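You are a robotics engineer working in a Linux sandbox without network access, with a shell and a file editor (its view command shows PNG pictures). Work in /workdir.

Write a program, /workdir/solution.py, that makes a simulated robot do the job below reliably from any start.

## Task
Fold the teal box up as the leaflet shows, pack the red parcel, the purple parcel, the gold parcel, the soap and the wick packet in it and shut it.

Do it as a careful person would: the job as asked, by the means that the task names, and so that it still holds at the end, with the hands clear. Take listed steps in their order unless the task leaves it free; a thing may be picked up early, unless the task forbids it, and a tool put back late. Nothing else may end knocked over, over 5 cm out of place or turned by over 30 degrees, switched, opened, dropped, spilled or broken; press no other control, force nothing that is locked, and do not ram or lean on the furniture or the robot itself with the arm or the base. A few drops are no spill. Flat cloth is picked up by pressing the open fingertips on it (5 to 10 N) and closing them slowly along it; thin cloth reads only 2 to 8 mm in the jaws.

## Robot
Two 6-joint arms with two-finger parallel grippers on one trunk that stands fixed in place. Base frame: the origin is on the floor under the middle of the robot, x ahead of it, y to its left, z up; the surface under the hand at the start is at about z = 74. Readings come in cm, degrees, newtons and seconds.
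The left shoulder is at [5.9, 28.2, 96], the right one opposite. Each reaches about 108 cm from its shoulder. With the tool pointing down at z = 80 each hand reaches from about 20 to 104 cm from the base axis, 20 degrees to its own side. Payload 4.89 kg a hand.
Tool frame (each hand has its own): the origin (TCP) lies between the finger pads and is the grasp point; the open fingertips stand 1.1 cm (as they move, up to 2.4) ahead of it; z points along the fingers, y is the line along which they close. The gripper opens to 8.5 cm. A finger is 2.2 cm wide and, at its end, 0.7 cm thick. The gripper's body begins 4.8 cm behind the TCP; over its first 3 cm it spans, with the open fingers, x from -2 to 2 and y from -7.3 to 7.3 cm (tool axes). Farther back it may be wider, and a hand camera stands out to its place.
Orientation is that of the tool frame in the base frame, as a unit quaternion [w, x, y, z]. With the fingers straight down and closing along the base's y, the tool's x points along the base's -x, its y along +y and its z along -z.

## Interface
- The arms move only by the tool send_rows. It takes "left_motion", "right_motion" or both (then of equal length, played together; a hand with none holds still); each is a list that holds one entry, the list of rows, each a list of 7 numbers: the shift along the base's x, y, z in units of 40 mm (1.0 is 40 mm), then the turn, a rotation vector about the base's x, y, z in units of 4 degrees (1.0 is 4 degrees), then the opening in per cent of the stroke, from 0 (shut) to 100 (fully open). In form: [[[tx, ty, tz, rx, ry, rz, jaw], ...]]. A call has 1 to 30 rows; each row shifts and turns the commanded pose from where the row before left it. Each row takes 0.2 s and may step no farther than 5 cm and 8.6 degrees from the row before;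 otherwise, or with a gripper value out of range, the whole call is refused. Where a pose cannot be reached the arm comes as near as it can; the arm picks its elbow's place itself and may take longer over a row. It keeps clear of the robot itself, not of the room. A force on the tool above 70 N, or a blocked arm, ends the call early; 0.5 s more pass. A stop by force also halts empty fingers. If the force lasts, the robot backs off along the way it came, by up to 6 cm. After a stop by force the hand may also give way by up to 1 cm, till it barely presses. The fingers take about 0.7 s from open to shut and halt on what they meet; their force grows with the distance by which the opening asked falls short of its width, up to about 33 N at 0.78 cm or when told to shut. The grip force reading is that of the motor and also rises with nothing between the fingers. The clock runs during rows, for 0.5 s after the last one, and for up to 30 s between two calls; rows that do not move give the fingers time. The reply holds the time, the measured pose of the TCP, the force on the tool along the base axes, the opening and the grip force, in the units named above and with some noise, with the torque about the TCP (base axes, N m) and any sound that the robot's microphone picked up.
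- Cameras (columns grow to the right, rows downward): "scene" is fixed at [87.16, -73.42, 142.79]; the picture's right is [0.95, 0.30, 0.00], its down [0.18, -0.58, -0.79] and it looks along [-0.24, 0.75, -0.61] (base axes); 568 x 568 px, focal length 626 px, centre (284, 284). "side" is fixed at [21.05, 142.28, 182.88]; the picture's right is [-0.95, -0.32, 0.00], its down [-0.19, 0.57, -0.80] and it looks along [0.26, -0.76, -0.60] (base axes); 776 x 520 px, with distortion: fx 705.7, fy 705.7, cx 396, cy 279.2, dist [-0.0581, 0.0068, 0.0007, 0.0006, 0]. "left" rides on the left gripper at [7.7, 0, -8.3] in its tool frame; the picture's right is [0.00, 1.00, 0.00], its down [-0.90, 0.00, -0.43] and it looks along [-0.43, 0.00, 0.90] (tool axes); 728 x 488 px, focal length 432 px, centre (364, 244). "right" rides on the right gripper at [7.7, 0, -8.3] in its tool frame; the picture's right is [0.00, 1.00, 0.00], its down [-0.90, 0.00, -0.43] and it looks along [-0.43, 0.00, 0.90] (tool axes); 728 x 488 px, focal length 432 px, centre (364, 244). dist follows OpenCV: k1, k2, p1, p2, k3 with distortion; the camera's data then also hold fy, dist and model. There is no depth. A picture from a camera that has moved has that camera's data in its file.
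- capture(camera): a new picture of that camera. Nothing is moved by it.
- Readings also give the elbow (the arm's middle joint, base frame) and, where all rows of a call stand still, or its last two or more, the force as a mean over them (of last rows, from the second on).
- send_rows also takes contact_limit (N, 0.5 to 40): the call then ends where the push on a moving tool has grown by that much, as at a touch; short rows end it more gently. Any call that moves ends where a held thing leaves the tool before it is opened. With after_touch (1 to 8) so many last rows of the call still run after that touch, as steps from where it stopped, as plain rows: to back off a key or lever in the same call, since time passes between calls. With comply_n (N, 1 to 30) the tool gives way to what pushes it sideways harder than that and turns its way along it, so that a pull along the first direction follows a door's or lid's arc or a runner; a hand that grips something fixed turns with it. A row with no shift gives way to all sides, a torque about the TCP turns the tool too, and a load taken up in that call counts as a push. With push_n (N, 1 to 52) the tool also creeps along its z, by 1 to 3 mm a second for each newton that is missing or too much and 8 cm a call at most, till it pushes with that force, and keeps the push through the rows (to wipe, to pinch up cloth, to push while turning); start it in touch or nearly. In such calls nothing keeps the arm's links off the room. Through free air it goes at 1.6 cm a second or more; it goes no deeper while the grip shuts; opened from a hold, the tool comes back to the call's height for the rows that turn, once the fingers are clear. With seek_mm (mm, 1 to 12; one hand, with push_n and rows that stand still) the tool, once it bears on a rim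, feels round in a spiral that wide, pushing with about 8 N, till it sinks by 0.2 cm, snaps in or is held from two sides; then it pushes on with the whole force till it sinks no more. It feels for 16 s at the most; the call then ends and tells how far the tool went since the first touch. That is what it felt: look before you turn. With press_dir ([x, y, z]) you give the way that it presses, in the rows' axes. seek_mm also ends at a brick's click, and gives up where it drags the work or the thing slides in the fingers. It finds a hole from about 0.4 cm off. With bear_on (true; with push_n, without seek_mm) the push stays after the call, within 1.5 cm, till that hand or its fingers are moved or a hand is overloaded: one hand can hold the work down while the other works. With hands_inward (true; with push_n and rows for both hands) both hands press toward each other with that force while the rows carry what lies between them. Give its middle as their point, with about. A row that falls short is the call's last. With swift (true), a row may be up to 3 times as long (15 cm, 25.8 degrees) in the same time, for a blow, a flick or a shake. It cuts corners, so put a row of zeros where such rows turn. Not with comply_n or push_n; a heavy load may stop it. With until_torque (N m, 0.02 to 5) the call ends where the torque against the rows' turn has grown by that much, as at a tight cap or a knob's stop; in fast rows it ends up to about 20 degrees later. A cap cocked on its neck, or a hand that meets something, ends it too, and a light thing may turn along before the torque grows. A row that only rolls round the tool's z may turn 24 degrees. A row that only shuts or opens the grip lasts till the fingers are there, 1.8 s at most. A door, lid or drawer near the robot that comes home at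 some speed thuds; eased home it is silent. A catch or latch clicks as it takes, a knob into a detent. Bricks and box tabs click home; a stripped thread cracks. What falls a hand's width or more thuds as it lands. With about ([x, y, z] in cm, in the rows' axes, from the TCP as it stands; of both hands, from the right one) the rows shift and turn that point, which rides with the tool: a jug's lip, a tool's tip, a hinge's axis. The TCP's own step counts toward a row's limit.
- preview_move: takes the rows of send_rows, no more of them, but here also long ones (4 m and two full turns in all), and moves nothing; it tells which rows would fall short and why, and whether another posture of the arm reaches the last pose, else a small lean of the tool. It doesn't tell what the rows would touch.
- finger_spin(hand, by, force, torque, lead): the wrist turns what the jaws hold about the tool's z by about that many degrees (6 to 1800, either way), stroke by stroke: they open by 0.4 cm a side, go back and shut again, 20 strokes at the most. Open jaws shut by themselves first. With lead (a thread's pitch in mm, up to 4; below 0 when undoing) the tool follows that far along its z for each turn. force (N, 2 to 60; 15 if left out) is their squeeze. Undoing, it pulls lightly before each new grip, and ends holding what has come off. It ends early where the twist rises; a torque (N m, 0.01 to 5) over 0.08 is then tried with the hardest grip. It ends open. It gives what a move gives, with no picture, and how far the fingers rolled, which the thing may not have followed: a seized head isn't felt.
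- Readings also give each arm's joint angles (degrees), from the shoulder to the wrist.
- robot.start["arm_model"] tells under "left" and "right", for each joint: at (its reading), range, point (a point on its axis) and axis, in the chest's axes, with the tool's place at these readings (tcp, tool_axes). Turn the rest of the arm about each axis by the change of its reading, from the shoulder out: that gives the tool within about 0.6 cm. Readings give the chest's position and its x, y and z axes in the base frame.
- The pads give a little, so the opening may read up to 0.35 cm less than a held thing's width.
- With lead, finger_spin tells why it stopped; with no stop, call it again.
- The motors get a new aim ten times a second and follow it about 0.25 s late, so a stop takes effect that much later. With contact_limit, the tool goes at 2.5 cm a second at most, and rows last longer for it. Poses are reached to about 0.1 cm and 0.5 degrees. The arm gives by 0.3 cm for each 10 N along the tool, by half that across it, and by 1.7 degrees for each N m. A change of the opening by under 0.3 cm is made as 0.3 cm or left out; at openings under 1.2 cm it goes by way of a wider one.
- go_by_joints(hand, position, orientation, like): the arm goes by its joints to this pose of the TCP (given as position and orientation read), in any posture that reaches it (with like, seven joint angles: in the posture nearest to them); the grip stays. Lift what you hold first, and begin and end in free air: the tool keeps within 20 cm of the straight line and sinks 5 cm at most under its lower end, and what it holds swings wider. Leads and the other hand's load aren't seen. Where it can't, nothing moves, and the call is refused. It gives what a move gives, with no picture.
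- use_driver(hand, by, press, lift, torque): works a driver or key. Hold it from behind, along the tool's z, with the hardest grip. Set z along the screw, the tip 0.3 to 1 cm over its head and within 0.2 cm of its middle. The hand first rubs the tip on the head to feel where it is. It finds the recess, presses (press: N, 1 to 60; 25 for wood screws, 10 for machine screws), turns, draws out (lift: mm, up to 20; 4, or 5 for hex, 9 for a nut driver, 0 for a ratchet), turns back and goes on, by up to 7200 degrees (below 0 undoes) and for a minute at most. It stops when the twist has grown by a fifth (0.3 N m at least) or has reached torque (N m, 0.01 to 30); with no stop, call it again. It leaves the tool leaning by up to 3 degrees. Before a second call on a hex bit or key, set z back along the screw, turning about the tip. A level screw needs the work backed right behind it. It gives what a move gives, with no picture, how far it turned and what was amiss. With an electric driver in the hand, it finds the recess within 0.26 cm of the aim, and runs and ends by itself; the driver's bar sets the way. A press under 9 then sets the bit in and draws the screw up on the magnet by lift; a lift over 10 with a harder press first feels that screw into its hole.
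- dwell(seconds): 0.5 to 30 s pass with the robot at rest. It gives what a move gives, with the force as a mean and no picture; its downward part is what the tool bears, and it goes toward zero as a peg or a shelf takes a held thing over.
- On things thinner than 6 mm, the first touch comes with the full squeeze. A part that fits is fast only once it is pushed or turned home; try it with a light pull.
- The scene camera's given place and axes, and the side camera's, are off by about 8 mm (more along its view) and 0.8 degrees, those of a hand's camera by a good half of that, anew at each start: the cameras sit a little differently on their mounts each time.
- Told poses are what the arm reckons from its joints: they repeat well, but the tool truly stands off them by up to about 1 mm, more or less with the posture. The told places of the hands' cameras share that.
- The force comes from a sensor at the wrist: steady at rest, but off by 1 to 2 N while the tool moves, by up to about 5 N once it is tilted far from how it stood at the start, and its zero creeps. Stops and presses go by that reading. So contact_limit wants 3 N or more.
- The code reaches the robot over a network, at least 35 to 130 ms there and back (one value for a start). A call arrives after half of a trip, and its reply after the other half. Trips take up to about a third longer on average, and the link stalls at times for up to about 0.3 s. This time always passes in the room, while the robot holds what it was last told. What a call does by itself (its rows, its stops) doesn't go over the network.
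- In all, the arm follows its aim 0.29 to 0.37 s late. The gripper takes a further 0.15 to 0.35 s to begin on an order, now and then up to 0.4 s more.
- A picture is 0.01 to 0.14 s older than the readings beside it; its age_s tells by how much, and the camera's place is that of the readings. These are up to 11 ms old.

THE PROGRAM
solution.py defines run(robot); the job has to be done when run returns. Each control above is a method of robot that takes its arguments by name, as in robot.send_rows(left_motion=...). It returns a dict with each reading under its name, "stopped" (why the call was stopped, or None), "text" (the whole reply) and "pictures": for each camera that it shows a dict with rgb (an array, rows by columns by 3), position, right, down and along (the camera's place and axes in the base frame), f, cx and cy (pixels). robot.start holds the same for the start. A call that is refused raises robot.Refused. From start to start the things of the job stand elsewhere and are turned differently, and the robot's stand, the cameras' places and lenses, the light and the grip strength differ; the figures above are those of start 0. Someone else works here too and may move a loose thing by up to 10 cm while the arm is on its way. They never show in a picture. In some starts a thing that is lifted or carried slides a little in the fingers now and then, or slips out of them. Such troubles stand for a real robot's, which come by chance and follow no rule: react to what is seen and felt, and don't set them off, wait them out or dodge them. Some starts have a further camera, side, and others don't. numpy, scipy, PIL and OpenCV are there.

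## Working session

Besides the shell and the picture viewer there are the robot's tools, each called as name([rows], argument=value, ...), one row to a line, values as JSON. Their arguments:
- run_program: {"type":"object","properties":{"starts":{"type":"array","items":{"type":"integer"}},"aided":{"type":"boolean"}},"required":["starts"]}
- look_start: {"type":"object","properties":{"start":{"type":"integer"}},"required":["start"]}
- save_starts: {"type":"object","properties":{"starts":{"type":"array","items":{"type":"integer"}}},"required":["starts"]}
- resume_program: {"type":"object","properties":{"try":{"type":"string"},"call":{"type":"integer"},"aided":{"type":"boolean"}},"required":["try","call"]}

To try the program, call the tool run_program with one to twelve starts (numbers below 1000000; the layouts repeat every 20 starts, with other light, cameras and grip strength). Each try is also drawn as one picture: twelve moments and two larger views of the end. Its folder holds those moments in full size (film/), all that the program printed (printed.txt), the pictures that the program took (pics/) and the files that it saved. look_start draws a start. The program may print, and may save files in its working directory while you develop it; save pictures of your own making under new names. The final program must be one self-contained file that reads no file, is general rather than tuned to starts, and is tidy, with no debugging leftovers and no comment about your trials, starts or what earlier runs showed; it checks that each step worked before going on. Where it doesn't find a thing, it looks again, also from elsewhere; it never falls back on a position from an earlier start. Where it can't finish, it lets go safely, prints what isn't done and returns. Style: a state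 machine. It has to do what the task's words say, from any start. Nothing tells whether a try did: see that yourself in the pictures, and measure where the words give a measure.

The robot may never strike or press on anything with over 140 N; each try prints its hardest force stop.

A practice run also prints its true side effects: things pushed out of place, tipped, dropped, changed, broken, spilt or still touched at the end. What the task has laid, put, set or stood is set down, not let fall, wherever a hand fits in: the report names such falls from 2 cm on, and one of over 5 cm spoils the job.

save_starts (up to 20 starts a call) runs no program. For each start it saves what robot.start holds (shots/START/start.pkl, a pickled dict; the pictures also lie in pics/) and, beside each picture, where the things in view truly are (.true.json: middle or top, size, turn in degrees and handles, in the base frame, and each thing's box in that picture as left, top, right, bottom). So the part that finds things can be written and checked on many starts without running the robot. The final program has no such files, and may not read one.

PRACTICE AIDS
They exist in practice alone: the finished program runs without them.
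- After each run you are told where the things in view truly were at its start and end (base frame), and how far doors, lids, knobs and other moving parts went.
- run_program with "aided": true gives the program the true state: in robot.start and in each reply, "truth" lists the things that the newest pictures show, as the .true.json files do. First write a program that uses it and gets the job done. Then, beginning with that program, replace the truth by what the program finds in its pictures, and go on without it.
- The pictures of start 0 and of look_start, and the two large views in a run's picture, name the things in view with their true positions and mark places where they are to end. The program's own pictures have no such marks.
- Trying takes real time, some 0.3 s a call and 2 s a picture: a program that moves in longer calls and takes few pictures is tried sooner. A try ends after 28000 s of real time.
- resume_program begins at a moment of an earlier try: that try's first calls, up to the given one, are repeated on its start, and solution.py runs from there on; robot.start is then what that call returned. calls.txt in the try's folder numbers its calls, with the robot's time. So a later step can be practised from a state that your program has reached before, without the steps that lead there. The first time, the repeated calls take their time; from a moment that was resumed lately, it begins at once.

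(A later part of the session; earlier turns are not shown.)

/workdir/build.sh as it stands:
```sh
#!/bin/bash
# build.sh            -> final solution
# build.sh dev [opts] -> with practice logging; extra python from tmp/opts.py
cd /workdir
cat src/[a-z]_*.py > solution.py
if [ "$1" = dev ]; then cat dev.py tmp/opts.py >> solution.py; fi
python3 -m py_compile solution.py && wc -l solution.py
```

```bash
cd /workdir && cat src/h_job.py src/z_run.py
```

```text
# ---------------------------------------------------------------------- the job

LEFT_PRESS, RIGHT_PRESS, LID_PRESS = down(0, 35, -90), down(90, 15, 90), down(0, 35, 90)
SEATING, TUCKING = down(0, 20, -90), down(0, 35, 0)

# Where a hand's camera looks from: a first place and turn, and a second in case that fails.
FRONT_VIEW = RIGHT, [(0, -19, 28, down(90)), (-6, -24, 44, down(70))]
SIDE_VIEW = RIGHT, [(-29, -8, 28, TUCKING), (-26, -22, 34, down(35, 30, 35))]
BACK_VIEW = LEFT, [(0, 23, 28, down(-90)), (-6, 30, 44, down(-70))]
LID_VIEW = LEFT, [(0, 42, 30, down(-90)), (-6, 46, 46, down(-70))]
WALL_TOP = vec(0, -9.9, 5.3)
WALLS = 'far side', 'near side', 'front', 'back'


def mirrored(*lines):
    return [((sign * u0, v0), (sign * u1, v1)) for (u0, v0), (u1, v1) in lines for sign in (1, -1)]


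# What each half of the job needs: poses within reach, lines free for the fingers (some only
# once the items are packed), and spots over the table.
FRONT_STAGE = {
    'reach': [(RIGHT, (19, -3.5, 4), down()), (RIGHT, (17.5, -13, 4), down()),
              (LEFT, (0, 1, 0), LEFT_PRESS), (LEFT, (-3.5, -9, 6), SEATING)],
    'room': [*mirrored(((18.8, -6), (18.8, -1)), ((17, -12), (17, -14))), ((0, -22.2), (5, -22.2))],
    'late room': [],
    'support': [(0, 1), (-3.5, -10)]}
BACK_STAGE = {
    'reach': [(LEFT, (17.5, 13, 4), down()), (LEFT, (17.7, 26, 4), down()), (LEFT, (0, 40, 4), down(-90)),
              (LEFT, (-7, -2, 6), down()), (LEFT, (10.5, -1, 14), STRADDLING),
              (RIGHT, (0, 24, 0), LID_PRESS), (RIGHT, (7, -2, 6), down()), (RIGHT, (4.5, 6, 6), down()),
              (RIGHT, (-17, -3, 14), TUCKING)],
    'room': [*mirrored(((17, 12), (17, 14)), ((13.5, -10), (13.5, 10)), ((0, -12.5), (12, -12.5))),
             ((-2.5, 40.2), (2.5, 40.2))],
    'late room': mirrored(((18.2, 22), (18.2, 28))),
    'support': [(0, 24), (-7, -4), (-7, 6)]}


class Job(Hands):
    """The states of the job: each does one step, checks it, and names the next."""

    def __init__(self, robot):
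        super().__init__(robot)
        self.waiting, self.room, self.seen, self.shaken = list(self.items), None, None, False

    # Looking

    def look(self, view, *folds, earlier=()):
        """Find the box anew and measure those folds."""
        hand, cameras = view
        known, pictures = dict(self.box.values), list(earlier)
        for *camera, turn in cameras:
            with contextlib.suppress(OutOfReach):
                self.fly({hand: raised(self.view(hand, vec(*camera), turn), self.box.surface())})
            self.seen = self.picture(hand)
            pictures.append(self.seen)
            for moved, doubted in ((False, folds), (True, folds), (False, WALLS + folds)):
                self.box.values = dict(known)
                if moved:
                    self.box.search(pictures, 14, 36)
                for name in doubted:
                    self.box.scan(pictures, name)
                if self.box.fit(pictures, folds) > 0.6:
                    self.arms.frame = self.box.frame()
                    self.check_holds()
                    return [self.box.values[name] for name in folds]
        self.box.values = known
        raise Trouble('the box does not look as it should')

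    def spot_item(self, item, pictures, misfit, level=0, within=math.inf):
        """Take the item's place from its best sighting and give that, if it is good enough."""
        twins = [other.place for other in self.items
                 if other is not item and other.colour is item.colour and other.place is not None]
        sightings = [sighting for picture in pictures for sighting in item.sightings(picture, level)
                     if sighting.misfit < misfit and all(math.dist(sighting.place, twin) > 3.5 for twin in twins)
                     and (item.place is None or math.dist(sighting.place, item.place) < within)]
        best = min(sightings, key=lambda sighting: sighting.misfit, default=None)
        if best:
            item.place, item.yaw = best.place, best.yaw
        return best

    def pictures_from(self, left, right):
        """Both hands' pictures, from as near to these camera places and turns as the arms get."""
        with contextlib.suppress(OutOfReach):
            self.fly({LEFT: self.view(LEFT, *left), RIGHT: self.view(RIGHT, *right)})
        return [self.picture(hand) for hand in HANDS]

    def look_round(self, items, pictures):
        """Look over the table, from one place after another, till all these items are found."""
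        missing = [item for item in items if not self.spot_item(item, pictures, 0.2)]
        for u, v, yaw in ((-8, 14, 0), (-8, 38, 60), (8, 46, 90), (16, 22, 30), (0, 30, -30), (-24, 22, -30)):
            if missing:
                pictures += self.pictures_from((vec(u, 10 + v, 45), down(-yaw, 15, 180 - yaw)),
                                               (vec(u, 2 - v, 45), down(yaw, 15, 180 + yaw)))
                missing = [item for item in missing if not self.spot_item(item, pictures[-2:], 0.2)]
        for item in missing:
            if not self.spot_item(item, pictures, 0.45):
                raise Trouble('the %s is not to be seen' % item.name)

    def take_hold(self, hand, spot, turn, stages):
        """Hold the box down at that spot, after sliding it to where the coming stages have reach and room."""
        if self.holds(hand, spot):
            return
        if self.shaken:
            self.look_round(self.waiting, [])
            self.shaken = False
        looking = {LEFT: FRONT_VIEW, RIGHT: BACK_VIEW}[hand]
        self.park(hand)
        self.look(looking)
        for least_gain in (0.3, 1.0, 1.0):
            shift = self.room.best_shift(self.box, self.waiting, stages, least_gain)
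            if np.linalg.norm(shift) < 1.2:
                break
            self.drag(hand, vec(0, 5, CARD), {LEFT: LEFT_PRESS, RIGHT: RIGHT_PRESS}[hand],
                      self.arms.frame.axes.T @ shift, 10)
            self.box.values.update(x=self.box.values['x'] + shift[0], y=self.box.values['y'] + shift[1])
            self.arms.frame = self.box.frame()
            self.look(looking)
        self.hold(hand, spot, turn)

    def fold_ears(self, view, end, top, least):
        """Turn in both ears of one end, till they are seen to rest at the least angle."""
        for attempt in range(4):
            self.look(view)
            ears = {side: '%s %s ear' % (side, end) for side in SIDES}
            angles = {side: self.box.ear_angle(self.seen, ear) for side, ear in ears.items()}
            if min(angles.values()) >= least:
                return
            for side, ear in ears.items():
                if angles[side] < least:
                    self.fold_ear(view[0], SIDES[side], {'front': -1, 'back': 1}[end], top + 3 * attempt)
                    self.box.values[ear] = 90
        raise Trouble('a %s ear does not stay in' % end)

    # States

    def survey(self):
        """Find the blank, the items and the free table, and learn from the blank how the cameras sit."""
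        mounts = list(self.mounts.values())
        self.arms.frame = Frame((0, 0, TABLE), 0)
        pictures = self.pictures_from(*((vec(55, y, 50), down(0, 15, 180)) for y in (22, -22)))
        self.box = Box(68, 0)
        self.box.search(pictures, 36, 60)
        self.box.fit(pictures, (), mounts)
        self.arms.frame = self.box.frame()
        pictures += self.pictures_from((vec(-2, 48, 45), down(-90, 15, 90)), (vec(-2, -36, 45), down(90, 15, -90)))
        pictures += self.pictures_from((vec(-16, 30, 30), down()), (vec(-16, -12, 30), down()))
        if self.box.fit(pictures, (), mounts) < 0.8:
            raise Trouble('the flat box is not to be seen')
        self.arms.frame = self.box.frame()
        self.look_round(self.items, pictures)
        self.room = Room(pictures, self.box, self.items)
        return self.fold_sides

    def hold_front_stage(self):
        self.take_hold(LEFT, vec(0, 1, CARD), LEFT_PRESS, (FRONT_STAGE, BACK_STAGE))

    def fold_sides(self):
        """Both sides must stand by themselves, or the front wall would miss their ears."""
        self.hold_front_stage()
        for _ in range(4):
            angles = dict(zip(SIDES, self.look(FRONT_VIEW, 'far side', 'near side')))
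            low = [side for side in SIDES if angles[side] < 79]
            if not low:
                return self.fold_front_ears
            for side in low:
                top = 162 if angles[side] > 60 else 157
                self.fold_short(RIGHT, side + ' side', -3.5, down(), Y, top, 11, 2.95, 0.9)
                self.box.values.update({side + ' side': 87, side + ' front ear': -17, side + ' back ear': -17})
        raise Trouble('a side does not stay up')

    def fold_front_ears(self):
        self.hold_front_stage()
        self.fold_ears(FRONT_VIEW, 'front', 155, 77)
        return self.raise_front_wall

    def raise_front_wall(self):
        """Stand the front wall up against the ears, and bend the inner wall in over them."""
        arms = self.arms
        self.hold_front_stage()
        now, = self.look(FRONT_VIEW, 'front')
        if now > 70:
            return self.seat_front_wall
        self.raise_long(RIGHT, vec(2.5, FRONT_HINGE, 0), -Y, FRONT_LENGTH, now, down(90), 1.0)
        turn = down(90, 5, 90)
        upright = [at(vec(3, FRONT_HINGE - 10.2 * c - 1.2, 10.2 * s - 1), turn)
                   for c, s in map(cos_sin, (60, 70, 80, 90, 95))]
        arms.move(RIGHT, *upright, step=0.8, wait=0.4)
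        arms.move(RIGHT, *(on_inner_wall(3, slope, np.interp(slope, [-10, 65], [3.1, 4.0]), turn)
                           for slope in (70, 60, 45, 30, 15, 0, -10)), step=0.5, wait=0.4)
        if arms.force(RIGHT)[2] < 5:
            raise Trouble('the front wall has not come up')
        return self.roll_inner_wall

    def roll_inner_wall(self):
        """The left hand takes the inner wall over and pushes it home, while the right one backs the front wall."""
        arms = self.arms
        self.holding[LEFT] = None
        arms.travel({LEFT: [arms.aim(LEFT, vec(0, 1, 5)), at((-3.5, -1, 10), LEFT_PRESS),
                            on_inner_wall(-3.5, 0, 3.0, LEFT_PRESS, 2)]}, step=2)
        arms.move(LEFT, on_inner_wall(-3.5, -18, 3.0, LEFT_PRESS), step=0.5, wait=0.4)

        def backing(u, radius, gap):
            return on_panel('front', u, radius, {'front': 90}, down(90, 10, 90), gap)

        arms.travel({RIGHT: [arms.aim(RIGHT, vec(0, -0.5, 2.5)), backing(3, 8, 2), backing(-3.5, 3.3, 2)]}, step=1.5)
        arms.move(RIGHT, backing(-3.5, 3.3, 0), step=0.5, wait=0.4)
        arms.move(LEFT, *(on_inner_wall(-3.5, slope, radius, LEFT_PRESS) for slope, radius in
                          ((-30, 3.5), (-45, 3.9), (-55, 4.2), (-65, 4.3))), step=0.4, wait=0.4)
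        arms.clicks = 0
        for v, z, give in ((3.0, 0.85, 0), (2.0, 1.15, 0.6), (1.0, 1.45, 1.0), (0.35, 1.45, 1.3)):
            arms.go({LEFT: [at((-3.5, FRONT_HINGE + v, z), LEFT_PRESS)], RIGHT: [backing(-3.5, 3.3, -give)]},
                    step=0.2, wait=0.4)
        arms.travel({LEFT: [on_inner_wall(-3.5, -90, 3.0, LEFT_PRESS, 3)], RIGHT: [backing(-3.5, 3.3, 3)]}, step=0.4)
        return self.seat_front_wall

    def seat_front_wall(self):
        """If the wall stands by itself, press on its top till both tabs have clicked into the floor."""
        self.box.values.update(front=90, top=90, inner=90)
        if self.look(FRONT_VIEW, 'front')[0] < 70:
            raise Trouble('the front wall does not stand')
        self.fly({LEFT: at((-3.5, FRONT_HINGE + 1, 7), SEATING), RIGHT: at((-4, -26, 18), down(90))})
        self.arms.move(LEFT, at((-3.5, FRONT_HINGE + 1, 4.1), SEATING), step=0.3, wait=2)
        self.arms.travel({LEFT: [at((-3.5, FRONT_HINGE + 1, 8), SEATING)]}, step=2)
        if self.arms.clicks < 2:
            raise Trouble('the tabs have not clicked home')
        self.box.values['front'] = 90
        return self.fold_back_ears

    def hold_back_stage(self):
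        self.take_hold(RIGHT, vec(0, -3, CARD), RIGHT_PRESS, (BACK_STAGE,))

    def fold_back_ears(self):
        self.hold_back_stage()
        self.fold_ears(BACK_VIEW, 'back', 165, 90)
        return self.raise_back_wall

    def swing_back_wall(self, wait):
        """Stand the back wall up by the lid, and ease it back to where it stays by itself."""
        self.box.values['lid'] = 0
        now, = self.look(LID_VIEW, 'back')
        length = LID_LENGTH + PANELS['flap'].length * (self.box.values['flap'] < 45)
        self.raise_long(LEFT, PANELS['back'].point(0, 0), Y, length, now, down(-90), 1.5)
        path = [on_panel('lid', 0, length - inset, lid_folds(back, 12), down(-90, lean, -90))
                for back, inset, lean in ((50, 6.8, 25), (70, 8, 15), (85, 9, 10), (90, 9, 10))]
        self.arms.move(LEFT, *path, step=1.2, wait=wait)
        low = on_panel('lid', 0, length - 5.5, lid_folds(28, 5), down(-90, 25, -90), 1)
        self.arms.travel({LEFT: [*path[::-1], low, shifted(low, vec(0, 5, 4))]}, step=1.5)
        self.box.values['back'] = 36
        if self.look(LID_VIEW, 'back')[0] < 22:
            raise Trouble('the back wall has not come up')

    def raise_back_wall(self):
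        self.hold_back_stage()
        self.swing_back_wall(1)
        return self.lay_lid_open

    def lay_lid_open(self):
        """The back wall sags till the lid is shut; laid flat, the lid is out of the way of the packing."""
        self.hold_back_stage()
        self.press(LEFT, vec(0, 25, CARD), down(0, 10, 90), 8, guard=12)
        self.arms.move(LEFT, self.arms.aim(LEFT), wait=5)
        self.box.values['back'] = 0
        self.arms.travel({LEFT: [self.arms.aim(LEFT, Z * 12)]}, step=2)
        if self.look(LID_VIEW, 'back')[0] > 15:
            raise Trouble('the lid does not stay open')
        return self.pack

    def pack(self):
        """Put the next item in its slot.  After a mishap, the ones packed before it are looked at again."""
        item = self.waiting[0]
        hand = self.close_in(item)
        if not self.in_slot(item):
            rest, self.waiting = self.waiting, [item, *(other for other in self.items if other is not item)]
            self.carry(hand, item)
            self.waiting = rest
        self.waiting.pop(0)
        return self.check_packing

    def check_packing(self):
        """See that the box still stands round what has been packed."""
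        self.park(LEFT)
        self.look(FRONT_VIEW)
        astray = [item for item in self.items if item not in self.waiting and not self.in_slot(item)]
        if astray:
            self.waiting += astray
            raise Trouble('the box has moved during the packing')
        if not self.waiting:
            return self.fold_lid_edges
        return self.set_right if self.shaken else self.pack

    def set_right(self):
        """After a mishap, see from all sides whether the item leans on something or lies on its side."""
        item, sightings, frame = self.waiting[0], [], self.arms.frame
        hand = self.hand_for(item)
        for shift in ((-7, 0, 8), (0, 8, 0), (0, -8, 0), (-7, 0, 0)):
            self.fly({hand: self.hover(hand, self.item_top(item) + shift, down(), 24, STROKE)})
            sightings += filter(None, [self.spot_item(item, [self.picture(hand)], 0.8, within=14)])
        if len(sightings) > 1:
            middle, axes = item.lie(sightings)
            if axes[2, HEIGHT] < 0.97 or middle[2] > TABLE + item.size[2] / 2 + 2:
                self.lay_flat(hand, item, frame.from_base(middle), frame.axes.T @ axes, vec(0, 23, CARD))
        self.shaken = False
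        return self.pack

    def hand_for(self, item):
        """The hand on the item's side; the other one makes way."""
        hand = LEFT if self.item_top(item)[1] > 12 else RIGHT
        self.park(OTHER[hand])
        return hand

    def grip_turn(self, item):
        return down(wrap(item.yaw - self.arms.frame.yaw + 90 * (item.across == LENGTH), 180))

    def item_top(self, item):
        return self.arms.frame.from_base(item.place) + Z * item.size[2]

    def in_slot(self, item):
        off = np.linalg.norm((self.item_top(item) - item.slot)[:2])
        return item.laid and off < 0.8 and abs(self.grip_turn(item)[0, 0]) < 0.15

    def close_in(self, item):
        """Bring a hand over the item and name it.  It looks at each stage, since the item may have been moved."""
        hand, distance = self.hand_for(item), 16
        for _ in range(10):
            top, turn = self.item_top(item), self.grip_turn(item)
            self.fly({hand: self.hover(hand, top + 7 * turn[:, 0] * (distance > 16), turn, distance, item.grip + 2)})
            if not self.spot_item(item, [self.picture(hand)], 0.3, within=14):
                if distance > 16:
                    self.look_round([item], [])
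                    hand = self.hand_for(item)
                distance = 16 if distance != 16 else 30
            elif self.in_slot(item) or distance == 4 and np.linalg.norm(self.item_top(item) - top) < 1.0:
                return hand
            else:
                distance = 4 if distance <= 16 else 16
        raise Trouble('the %s is not found at rest' % item.name)

    def carry(self, hand, item):
        """Take the item, set it down in its slot and see that it lies there."""
        arms, turn, origin = self.arms, self.grip_turn(item), self.arms.frame.from_base(item.place)
        self.take(hand, item, self.item_top(item) - Z * GRIP_DEPTH, turn, item.grip, guard=2.6)
        placing = down(-90 if turn[1, 0] > 0 else 90)
        if not self.set_down(hand, item, item.slot, placing):
            self.set_down(hand, item, origin, turn)
            raise Trouble('something lies in the slot of the %s' % item.name)
        item.laid = True
        self.open_fingers(hand)
        self.fly({hand: self.hover(hand, item.slot, placing, 20, arms.openings[hand])})
        if not (self.spot_item(item, [self.picture(hand)], 0.3, CARD, within=5) and self.in_slot(item)):
            raise Trouble('the %s does not lie in its slot' % item.name)

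    def fold_lid_edges(self):
        """Fold wings and flap.  The near wing is left springy: its rub on the side wall keeps the lid shut."""
        self.park(LEFT)
        self.look(FRONT_VIEW)
        self.hold(RIGHT, vec(0, 24, CARD), LID_PRESS, guard=7)
        self.box.values.update(back=0, lid=0)
        creases = {'far wing': (26, down(), -Y, 172, 6, 101, 90), 'near wing': (26, down(), -Y, 90, 0.4, 41, 28),
                   'flap': (0, down(-90), X, 175, 8, 103, 96)}
        for _ in range(4):
            angles = dict(zip(creases, self.look(LID_VIEW, *creases)))
            low = [name for name in creases if angles[name] < creases[name][-1]]
            if not low:
                return self.bring_lid_up
            for name in low:
                spot, turn, along, top, wait, rest, _ = creases[name]
                self.fold_short(LEFT, name, spot, turn, along, top, wait, 2.6, 0.8)
                self.box.values[name] = rest
        raise Trouble('the flap or a wing does not keep its crease')

    def hold_front_wall(self):
        if not self.holds(RIGHT, WALL_TOP):
            self.look(FRONT_VIEW)
            self.hold(RIGHT, WALL_TOP, down(90, 8, 90), 12)

    def bring_lid_up(self):
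        self.park(LEFT)
        self.hold_front_wall()
        self.swing_back_wall(3)
        return self.swing_lid

    def swing_lid(self):
        """The left hand takes the lid by its far edge, past the upright."""
        self.hold_front_wall()
        turn = straddle_turn(28)
        behind = straddling(25, 0, 18, 13.2, turn, 1.5)
        self.fly({LEFT: shifted(behind, vec(0, 4, 4))})
        self.arms.move(LEFT, behind, *(straddling(back, lid, radius, 13.2, turn) for back, lid, radius in (
            (35, 0, 17), (50, 8, 16.5), (70, 12, 16), (85, 15, 14.5), (90, 20, 14), (90, 28, 14))), step=1.2)
        self.arms.move(LEFT, straddling(90, 28, 14, 11.98, turn), step=0.5, wait=5)
        self.box.values.update(back=90, lid=28)
        self.look(FRONT_VIEW)
        if abs(sum(self.look(SIDE_VIEW, 'back', 'lid', earlier=[self.seen])) - 118) > 10:
            raise Trouble('the lid has not come along')
        return self.tuck_wing

    def tuck_wing(self):
        """The right hand bends the springy wing in while the left one lowers the lid till the wing is inside."""
        arms = self.arms
        clear_of_left_elbow = down(0, 35, np.clip(arms.frame.origin[1] - 2 * arms.frame.yaw - 4, 0, 35))

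        def on_wing(lid, wing, push=0):
            return on_panel('near wing', 29.5, 3.0, lid_folds(90, lid, wing), clear_of_left_elbow, -push)

        def goes_freely(lid, push):
            arms.go({LEFT: [straddling(90, lid, 13.5, 11.98, straddle_turn(lid))], RIGHT: [on_wing(lid, 108, push)]},
                    step=0.5, wait=0.4)
            return arms.force(LEFT)[2] < 10

        arms.move(LEFT, straddling(90, 28, 14, 11.98, straddle_turn(28)), step=0.5)
        arms.travel({RIGHT: [shifted(on_wing(28, 10), vec(-3.5, 0, 1)), on_wing(28, 10)]}, step=3)
        free = arms.force(RIGHT)
        arms.move(RIGHT, *(on_wing(28, wing) for wing in (25, 40, 55, 70, 85, 95, 108)), step=0.5, wait=0.4)
        if (free - arms.force(RIGHT))[0] < 1.5:
            raise Trouble('the fingers missed the wing')
        if not any(all(goes_freely(lid, push) for lid in (36, 44, 51, 57)) for push in (0.4, 0.8, 1.1)):
            raise Trouble('the wing does not go in')
        arms.travel({RIGHT: [arms.aim(RIGHT, vec(-3, 0, 0)), at((-18, -20, 20), down())]}, step=2)
        arms.move(LEFT, straddling(90, 58, 13.5, 13, straddle_turn(57)), straddling(90, 60, 14, 12.5, SHUTTING),
                  on_lid(5, 63), on_lid(0, 65), step=0.7)
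        return self.press_lid

    def press_lid(self):
        if self.arms.move(LEFT, *(on_lid(0, lid) for lid in (70, 80, 85, 92)), step=0.5, wait=5, contact_limit=40):
            raise Trouble('something is in the way of the lid')
        self.arms.travel({LEFT: [on_lid(0, 90, 3)]}, step=0.5)
        return self.check_lid

    def check_lid(self):
        """The left hand rises high before it leaves, in case the lid comes up after it."""
        self.arms.travel({LEFT: [self.arms.aim(LEFT, Z * (31 - self.arms.position(LEFT)[2]))]}, step=2)
        self.box.values.update({'back': 90, 'lid': 90, 'near wing': 90})
        self.park(LEFT)
        self.look(FRONT_VIEW, 'lid', 'near wing')
        lid, wing = self.look(SIDE_VIEW, 'lid', 'near wing', earlier=[self.seen])
        if self.box.values['back'] + lid < 177 or wing < 80:
            raise Trouble('the lid does not stay shut')
        self.park(RIGHT)
        return None

    def return_to_lid(self):
        """A lid that is still low has its wing inside, and can be pressed again."""
        if self.box.values['lid'] < 50:
            raise Trouble('the lid has sprung open')
        self.park(RIGHT)
        self.fly({LEFT: on_lid(0, 50)})
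        return self.press_lid

    # After a trouble

    def let_go(self):
        """Set down whatever is held and draw both hands back; one that holds the box down goes last."""
        arms, self.shaken = self.arms, True
        for hand in sorted(HANDS, key=lambda hand: self.holding[hand] is not None):
            self.holding[hand] = None
            arms.settle(hand)
            with contextlib.suppress(Trouble, self.robot.Refused):
                if arms.grips(hand):
                    arms.move(hand, arms.aim(hand, -Z * arms.position(hand)[2]), contact_limit=4)
                    self.open_fingers(hand)
                back = arms.aim(hand, -3 * arms.aim(hand)[1][:, 2])
                arms.travel({hand: [back, shifted(back, Z * 6)]}, step=1.5)
            arms.settle(hand)

    def way_back_in(self, state):
        """The state that takes stock after a trouble in the given one."""
        groups = {self.raise_front_wall: (self.roll_inner_wall, self.seat_front_wall),
                  self.check_packing: (self.pack, self.set_right),
                  self.bring_lid_up: (self.swing_lid, self.tuck_wing),
                  self.check_lid: (self.press_lid,),
                  self.return_to_lid: (self.check_lid,)}
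        return next((entry for entry, group in groups.items() if state in group), state)


def run(robot):
    job = Job(robot)
    state, failures = job.survey, collections.Counter()
    while state:
        try:
            state = state()
        except (Trouble, robot.Refused) as trouble:
            job.let_go()
            step = state, *job.waiting[:1]
            failures[step] += 1
            if failures[step] == TRIES:
                print('Not done: the steps from "%s" on, since %s.' % (state.__name__.replace('_', ' '), trouble))
                return
            state = job.way_back_in(state)
```

```bash
cd /workdir && cat dev.py; cut -c1-200 tmp/opts.py | grep -v '^SNAP'
```

```text
# ===== practice only
import pickle, base64, zlib, traceback
np.set_printoptions(precision=2, suppress=True, linewidth=200)
STOP_AT, SNAP, VERBOSE, TRACE, FIRST = None, None, False, (), None
TRUE_NAME = {'far side': 'right side', 'near side': 'left side', 'far wing': 'right lid wing', 'near wing': 'left lid wing',
             'flap': 'lid flap', 'lid': 'lid', 'back': 'back wall', 'front': 'front wall', 'top': 'wall top', 'inner': 'inner wall',
             'far front ear': 'right front ear', 'near front ear': 'left front ear', 'far back ear': 'right back ear', 'near back ear': 'left back ear'}
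class Proxy:
    def __init__(s, r):
        s.r, s.start, s.Refused, s.n, s.truth, s.t = r, r.start, r.Refused, 0, {}, 0
    def __getattr__(s, name):
        def call(**kw):
            s.n += 1
            out = getattr(s.r, name)(**kw)
            s.t = out.get('time_s', s.t)
            if 'truth' in out and name == 'capture': s.truth = {t['name']: t for t in out['truth']}
            if name != 'capture':
                extra = [l for l in out['text'].split('\n') if not l.startswith(('left_', 'right_', 'chest', 'time_s', 'stops so far', 'left joints', 'right joints'))]
                if out['stopped'] and 'held thing' not in out['stopped'] and 'as was asked' not in out['stopped'] or extra and not out['stopped']:
                    print(f'    #{s.n}', str(out['stopped'] or extra)[:170])
                if VERBOSE is True or VERBOSE and JOB.now in VERBOSE: print(f'      #{s.n}', *[f"{h[0]} {JOB.arms.frame.from_base(out[h+'_position'])} F{JOB.arms.frame.axes.T@np.array(out.get(h+'_mean force') or out[h+'_force'])} w{out[h+'_grip_width']}" for h in HANDS if h+'_motion' in kw])
                if JOB.now == 'tuck_wing' and 'left_motion' in kw and 'right_motion' in kw: print(f"z{JOB.arms.force(LEFT)[2] * 0 + (JOB.arms.frame.axes.T@np.array(out.get('left_mean force') or out['left_force']))[2]:.0f}", end='')
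                if JOB.now in TRACE:
                    s.n += 1; s.truth = {t['name']: t for t in s.r.capture(camera='scene')['truth']}; b = s.truth.get('teal box')
                    print(f'  #{s.n}', *[f"{h[0]}{np.round(JOB.arms.frame.from_base(out[h+'_position']),1)}F{np.round(JOB.arms.frame.axes.T@np.array(out.get(h+'_mean force') or out[h+'_force']),1)}" for h in HANDS if h+'_motion' in kw],
                          b and f"box{JOB.arms.frame.from_base(b['centre'])[:2].round(1)} {wrap(b['yaw']-JOB.arms.frame.yaw):.0f} t{b['tilt']}", true_folds(JOB, ('back', 'lid', 'near wing', 'far wing', 'flap')))
            return out
        return call
def true_folds(job, only=None):
    T = job.robot.truth
    sh = lambda n: ''.join(w[0] for w in n.split()[:-1]) + n.split()[-1]
    return ' '.join(f"{sh(n)}={T['teal box '+m]['now']:.0f}" for n, m in TRUE_NAME.items() if (n in only if only else abs(T.get('teal box '+m, {'now': 0})['now'] - 89.5) > 1.2) and 'teal box '+m in T and abs(T['teal box '+m]['now']) > 0.7)
def logged(cls, name, show):
    plain = getattr(cls, name)
    def wrapper(self, *a, **k):
        out = plain(self, *a, **k)
        show(self, out, *a, **k)
        return out
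    wrapper.__name__ = name
    setattr(cls, name, wrapper)
def show_look(job, out, hand, *folds, **k):
    b = job.robot.truth.get('teal box'); v = job.box.values
    if QUIET and b and Box.last > 0.72 and np.linalg.norm(job.arms.frame.from_base(b['centre'])[:2]) < 0.45: return folds and print(np.round(out).astype(int), end='')
    if not folds and Box.last > 0.85 and (not b or np.linalg.norm(job.arms.frame.from_base(b['centre'])[:2]) < 0.25): return
    err = f"err{job.arms.frame.from_base(b['centre'])[:2]} {wrap(b['yaw']-v['yaw']):.1f} t{b['tilt']}" if b else ''
    print(f"  look#{job.robot.n} {hand[0][0]} {v['x']:.1f} {v['y']:.1f} {v['yaw']:.1f} q{Box.last:.2f}", np.round(out) if folds else '', err, true_folds(job, folds))
def show_spot(job, out, item, pictures, misfit, level=0, **k):
    t = job.robot.truth.get(item.name)
    if out and not job.robot.truth: return
    if len(pictures) == 1 and job.now != 'set_right' and (not out or not t or np.linalg.norm((t['centre']-item.place)[:2]) > 0.5): print(f"  spot#{job.robot.n} {item.name[:4]} {bool(out)}", job.arms.frame.from_base(item.place)[:2], round(wrap(item.yaw-job.arms.frame.yaw,180)), f"err{(t['centre']-item.place)[:2]} {wrap(t['yaw']-item.yaw,180):.0f} z{t['centre'][2]}" if t else '')
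logged(Job, 'look', show_look)
logged(Job, 'spot_item', show_spot)
logged(Box, 'fit', lambda s, out, *a, **k: setattr(Box, 'last', out) or (out > 0.6 or print(f'    fit {out:.2f}')))
logged(Job, 'drag', lambda s, out, hand, spot, turn, shift, f: print('  drag', hand, shift))
logged(Box, 'ear_angle', lambda s, out, *a: out and print(f'  ear {out:.0f}', end=''))
logged(Job, 'pick_up_edge', lambda s, out, hand, hinge, o, length, *a: abs(out[2]-length+0.08) > 0.2 and print(f'  edge {out[2]-length:.2f}'))
logged(Job, 'set_down', lambda s, out, hand, *a: print('g' if out else 'BLOCKED', s.arms.reading[hand+'_grip_force'], end=''))
logged(Job, 'raise_front_wall', lambda s, out: print('F', s.arms.force(RIGHT)[2].round(1), end=' '))
def show_lie(item, out, sightings):
    t = JOB.robot.truth.get(item.name)
    print(f'  lie n{len(sightings)}', JOB.arms.frame.from_base(out[0]).round(1), f'tilt {math.degrees(math.acos(out[1][2, 2])):.0f}', out[1][2], t and f"err{t['centre'] - out[0]} t{t.get('tilt')}")
logged(Item, 'lie', show_lie)
QUIET = True
KEEP = ('mounts', 'box', 'holding', 'items', 'waiting', 'room')
def run(robot):
    global JOB
    robot = Proxy(robot)
    job = JOB = Job(robot)
    state, failures = job.survey, collections.Counter()
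    if SNAP:
        d = pickle.loads(zlib.decompress(base64.b64decode(SNAP)))
        job.box.values, job.mounts, job.holding, robot.n = d['box'], d['mounts'], d['holding'], d['n']
        for item, (place, yaw) in zip(job.items, d['items']): item.place, item.yaw = place, yaw
        job.waiting = [i for i in job.items if i.name in d['waiting']]
        job.room = Room.__new__(Room); job.room.__dict__.update(d['room'])
        job.arms.frame = job.box.frame(); job.arms.aims, job.arms.openings, job.arms.clicks = d['aims'], d['openings'], d['clicks']
        state = getattr(job, d['state'])
        for h in HANDS:
            if job.holding[h] is None: job.arms.settle(h)
        if FIRST: state = FIRST(job)
    while state and state.__name__ != STOP_AT:
        job.now = state.__name__
        if state.__name__ != 'check_packing': print(f"<{''.join(w[:2] for w in state.__name__.split('_'))}{robot.n}>", end='')
        if job.room:
            d = dict(box=job.box.values, mounts=job.mounts, holding=job.holding, n=robot.n, items=[(i.place, i.yaw) for i in job.items], waiting=[i.name for i in job.waiting],
                     room=job.room.__dict__, aims=job.arms.aims, openings=job.arms.openings, clicks=job.arms.clicks, state=state.__name__)
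            open(f'snap_{robot.n}.txt', 'w').write(base64.b64encode(zlib.compress(pickle.dumps(d))).decode())
        try:
            state = state()
        except (Trouble, robot.Refused) as trouble:
            print(f'!! #{robot.n}', trouble)
            step = state, *job.waiting[:1]; failures[step] += 1
            robot.capture(camera='scene'); print('   ', true_folds(job))
            if failures[step] >= MAX_FAIL:
                print('Not done, from "%s" on: %s' % (state.__name__, trouble))
                break
            job.let_go(); state = job.way_back_in(state)
    robot.dwell(seconds=DWELL); robot.capture(camera='scene'); print(f'END t{robot.t:.0f}', true_folds(job))
MAX_FAIL, DWELL = 3, 30
MAX_FAIL=1
DWELL=0.5
def FIRST(job):
    arms = job.arms
    job.park(LEFT)
    def box():
        T = {t['name']: t for t in job.robot.capture(camera='scene')['truth']}
        return arms.frame.from_base(T['teal box']['centre'])[:2].round(1), T.get('teal box front wall', {}).get('now'), T.get('teal box wall top', {}).get('now')
    for force in (12, 20, 26) * 4:
        try:
            job.look(FRONT_VIEW)
            job.hold(RIGHT, WALL_TOP, down(90, 8, 90), force)
            job.box.values.update(back=0, lid=0)
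            job.look(LID_VIEW, 'back')
            a = box()
            job.raise_long(LEFT, PANELS['back'].point(0, 0), Y, LID_LENGTH, 0, down(-90), 1.5)
            print(force, a, box(), arms.force(RIGHT))
            arms.travel({LEFT: [arms.aim(LEFT, vec(0, 9, -6)), arms.aim(LEFT, vec(0, 12, 8))]}, step=1.5)
            job.press(LEFT, vec(0, 25, CARD), down(0, 10, 90), 8, guard=12)
            arms.move(LEFT, arms.aim(LEFT), wait=4)
            job.release(LEFT); job.park(LEFT)
        except Trouble as t:
            print(force, t); job.let_go()
    return None
```

```bash
cd /workdir && sed -i 's/^def FIRST(job):/def FIRST(job):\n    job.now = "x"/' tmp/opts.py && ./build.sh dev && grep -n 'job.now = "x"' solution.py
```

```text
1659 solution.py
1638:    job.now = "x"
```

resume_program(try="077_start187", call=270, aided=true)

```text
start 187: the program ran to its end; ended at 1465 s after 303 calls; force stops 0; side effects: gift pack roll is still touched; picture: runs/080_start187/film.png
truly, at the start (base frame, cm): teal box middle [58.5, -14.7, 74.1], turned 19.0 degrees; red parcel middle [71.7, -40.2, 75.7], turned -59.0 degrees; teal box inside top [58.5, -14.5, 74.3], turned 19.0 degrees; purple parcel middle [45.8, -44.7, 75.7], turned 35.0 degrees; gold parcel middle [42.8, 33.1, 75.7], turned 163.0 degrees; soap middle [62.1, -52.1, 75.5], turned -76.0 degrees; wick packet middle [71.6, 16.5, 75.5], turned 32.0 degrees; teal box right back ear middle [68.2, 2.0, 74.1], turned to 0.0 degrees (shut 90.0, open 0.0); teal box right lid wing middle [63.2, 13.5, 74.1], turned to 0.0 degrees (shut 90.0, open 0.0); teal box back wall middle [54.4, -2.7, 74.1], turned to -0.0 degrees (shut 90.0, open 0.0); teal box lid middle [50.4, 8.7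, 74.1], turned to 0.0 degrees (shut 90.0, open 0.0); teal box right side middle [72.4, -9.9, 74.1], turned to 0.0 degrees (shut 90.0, open 0.0); leaflet middle [89.2, -5.9, 87.3], turned -83.0 degrees; teal box inner wall middle [64.5, -31.8, 74.1], turned to 0.0 degrees (shut 90.0, open 0.0); teal box wall top middle [63.6, -29.2, 74.1], turned to -0.0 degrees (shut 90.0, open 0.0); teal box front wall middle [62.7, -26.6, 74.1], turned to -0.0 degrees (shut 90.0, open 0.0)
truly, at the end (base frame, cm): teal box middle [60.8, -15.5, 74.1], turned 15.0 degrees; red parcel middle [68.1, -15.4, 76.0], turned -75.0 degrees; purple parcel middle [61.4, -17.6, 76.0], turned 105.0 degrees; gold parcel middle [54.5, -19.2, 76.0], turned 104.0 degrees; soap middle [63.6, -8.6, 75.8], turned -165.0 degrees; teal box wall top middle [63.3, -24.9, 79.1], turned to 88.4 degrees (shut 90.0, open 0.0); teal box front wall middle [63.4, -25.3, 76.6], turned to 90.5 degrees (shut 90.0, open 0.0); teal box inner wall middle [63.2, -24.6, 76.7], turned to 90.7 degrees (shut 90.0, open 0.0); teal box left side middle [49.1, -18.5, 76.6], turned to 89.3 degrees (shut 90.0, open 0.0); teal box right side middle [72.6, -12.4, 76.6], turned to 89.2 degrees (shut 90.0, open 0.0); teal box left back ear middle [49.3, -8.6, 76.6], turned to 95.7 degrees (shut 90.0, open 0.0); teal box right back ear middle [67.6, -3.8, 76.6], turned to 96.1 degrees (shut 90.0, open 0.0); teal box back wall middle [57.6, -3.2, 74.1], turned to 0.0 degrees (shut 90.0, open 0.0); teal box lid flap middle [52.2, 17.4, 76.1], turned to 102.4 degrees (shut 90.0, open 0.0); leaflet middle [89.2, -5.9, 87.3], turned -83.0 degrees; teal box left lid wing middle [41.7, 5.4, 75.4], turned to 38.3 degrees (shut 90.0,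 open 0.0)
truly, parts that move: teal box right back ear turns from 90 (shut) to 0 (open) degrees: 0 at the start, 0 to 96.6 on the way, 96.1 at the end; teal box right lid wing turns from 90 (shut) to 0 (open) degrees: 0 at the start, 0 to 101.8 on the way, 101.3 at the end; teal box back wall turns from 90 (shut) to 0 (open) degrees: -0 at the start, -0.1 to 0.8 on the way, 0 at the end; teal box lid turns from 90 (shut) to 0 (open) degrees: 0 at the start, 0 to 7 on the way, 0 at the end; teal box right side turns from 90 (shut) to 0 (open) degrees: 0 at the start, 0 to 89.2 on the way, 89.2 at the end; teal box inner wall turns from 90 (shut) to 0 (open) degrees: 0 at the start, 0 to 95.2 on the way, 90.7 at the end; teal box wall top turns from 90 (shut) to 0 (open) degrees: -0 at the start, -0 to 88.4 on the way, 88.4 at the end; teal box front wall turns from 90 (shut) to 0 (open) degrees: -0 at the start, -0 to 90.5 on the way, 90.5 at the end
[0]12 (array([-0.1, -0.2]), 89.4, 84.0) (array([ 0. , -0.5]), 90.5, 84.4) [ 0.51 -4.04 12.3 ]
[0]20 (array([ 0. , -0.1]), 89.5, 84.5) (array([ 0. , -0.4]), 90.5, 85.3) [ 0.96 -1.97 20.4 ]
[0]26 (array([-0.1, -0.1]), 89.4, 85.4) (array([ 0.1, -0.3]), 90.5, 85.5) [-1.11 -2.59 26.4 ]
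[0]12 (array([ 0. , -0.1]), 89.4, 85.6) (array([ 0.1, -0.6]), 90.4, 85.9) [-1.08 -0.82 13.  ]
[0]20 (array([ 0. , -0.1]), 89.4, 85.9) (array([ 0.1, -0.4]), 90.5, 86.3) [ 0.19 -3.6  21.2 ]
[0]26 (array([-0. , -0.1]), 89.4, 86.4) (array([ 0. , -0.3]), 90.5, 87.1) [-0.49 -2.04 26.8 ]
[0]12 (array([-0.1, -0.1]), 89.4, 87.1) (array([ 0. , -0.6]), 90.5, 87.2) [-0.07 -1.33 12.7 ]
[0]20 (array([-0. , -0.1]), 89.4, 87.3) (array([ 0. , -0.4]), 90.5, 87.8) [-1.72 -2.42 20.3 ]
[0]26 (array([-0.1, -0.1]), 89.4, 87.9) (array([ 0.1, -0.3]), 90.5, 88.1) [-0.38 -2.08 26.1 ]
[0]12 (array([-0. , -0.1]), 89.4, 88.1) (array([ 0. , -0.4]), 90.5, 88.1) [ 1.1  -5.39 12.7 ]
[0]20 (array([-0.1, -0.1]), 89.4, 88.2) (array([-0. , -0.4]), 90.5, 88.2) [-0.88 -3.6  20.  ]
[0]26 (array([-0. , -0.1]), 89.4, 88.3) (array([ 0. , -0.5]), 90.5, 88.4) [-0.83 -1.95 25.8 ]
END t1465 flap=102 inner=91 fbear=96 nbear=96
```

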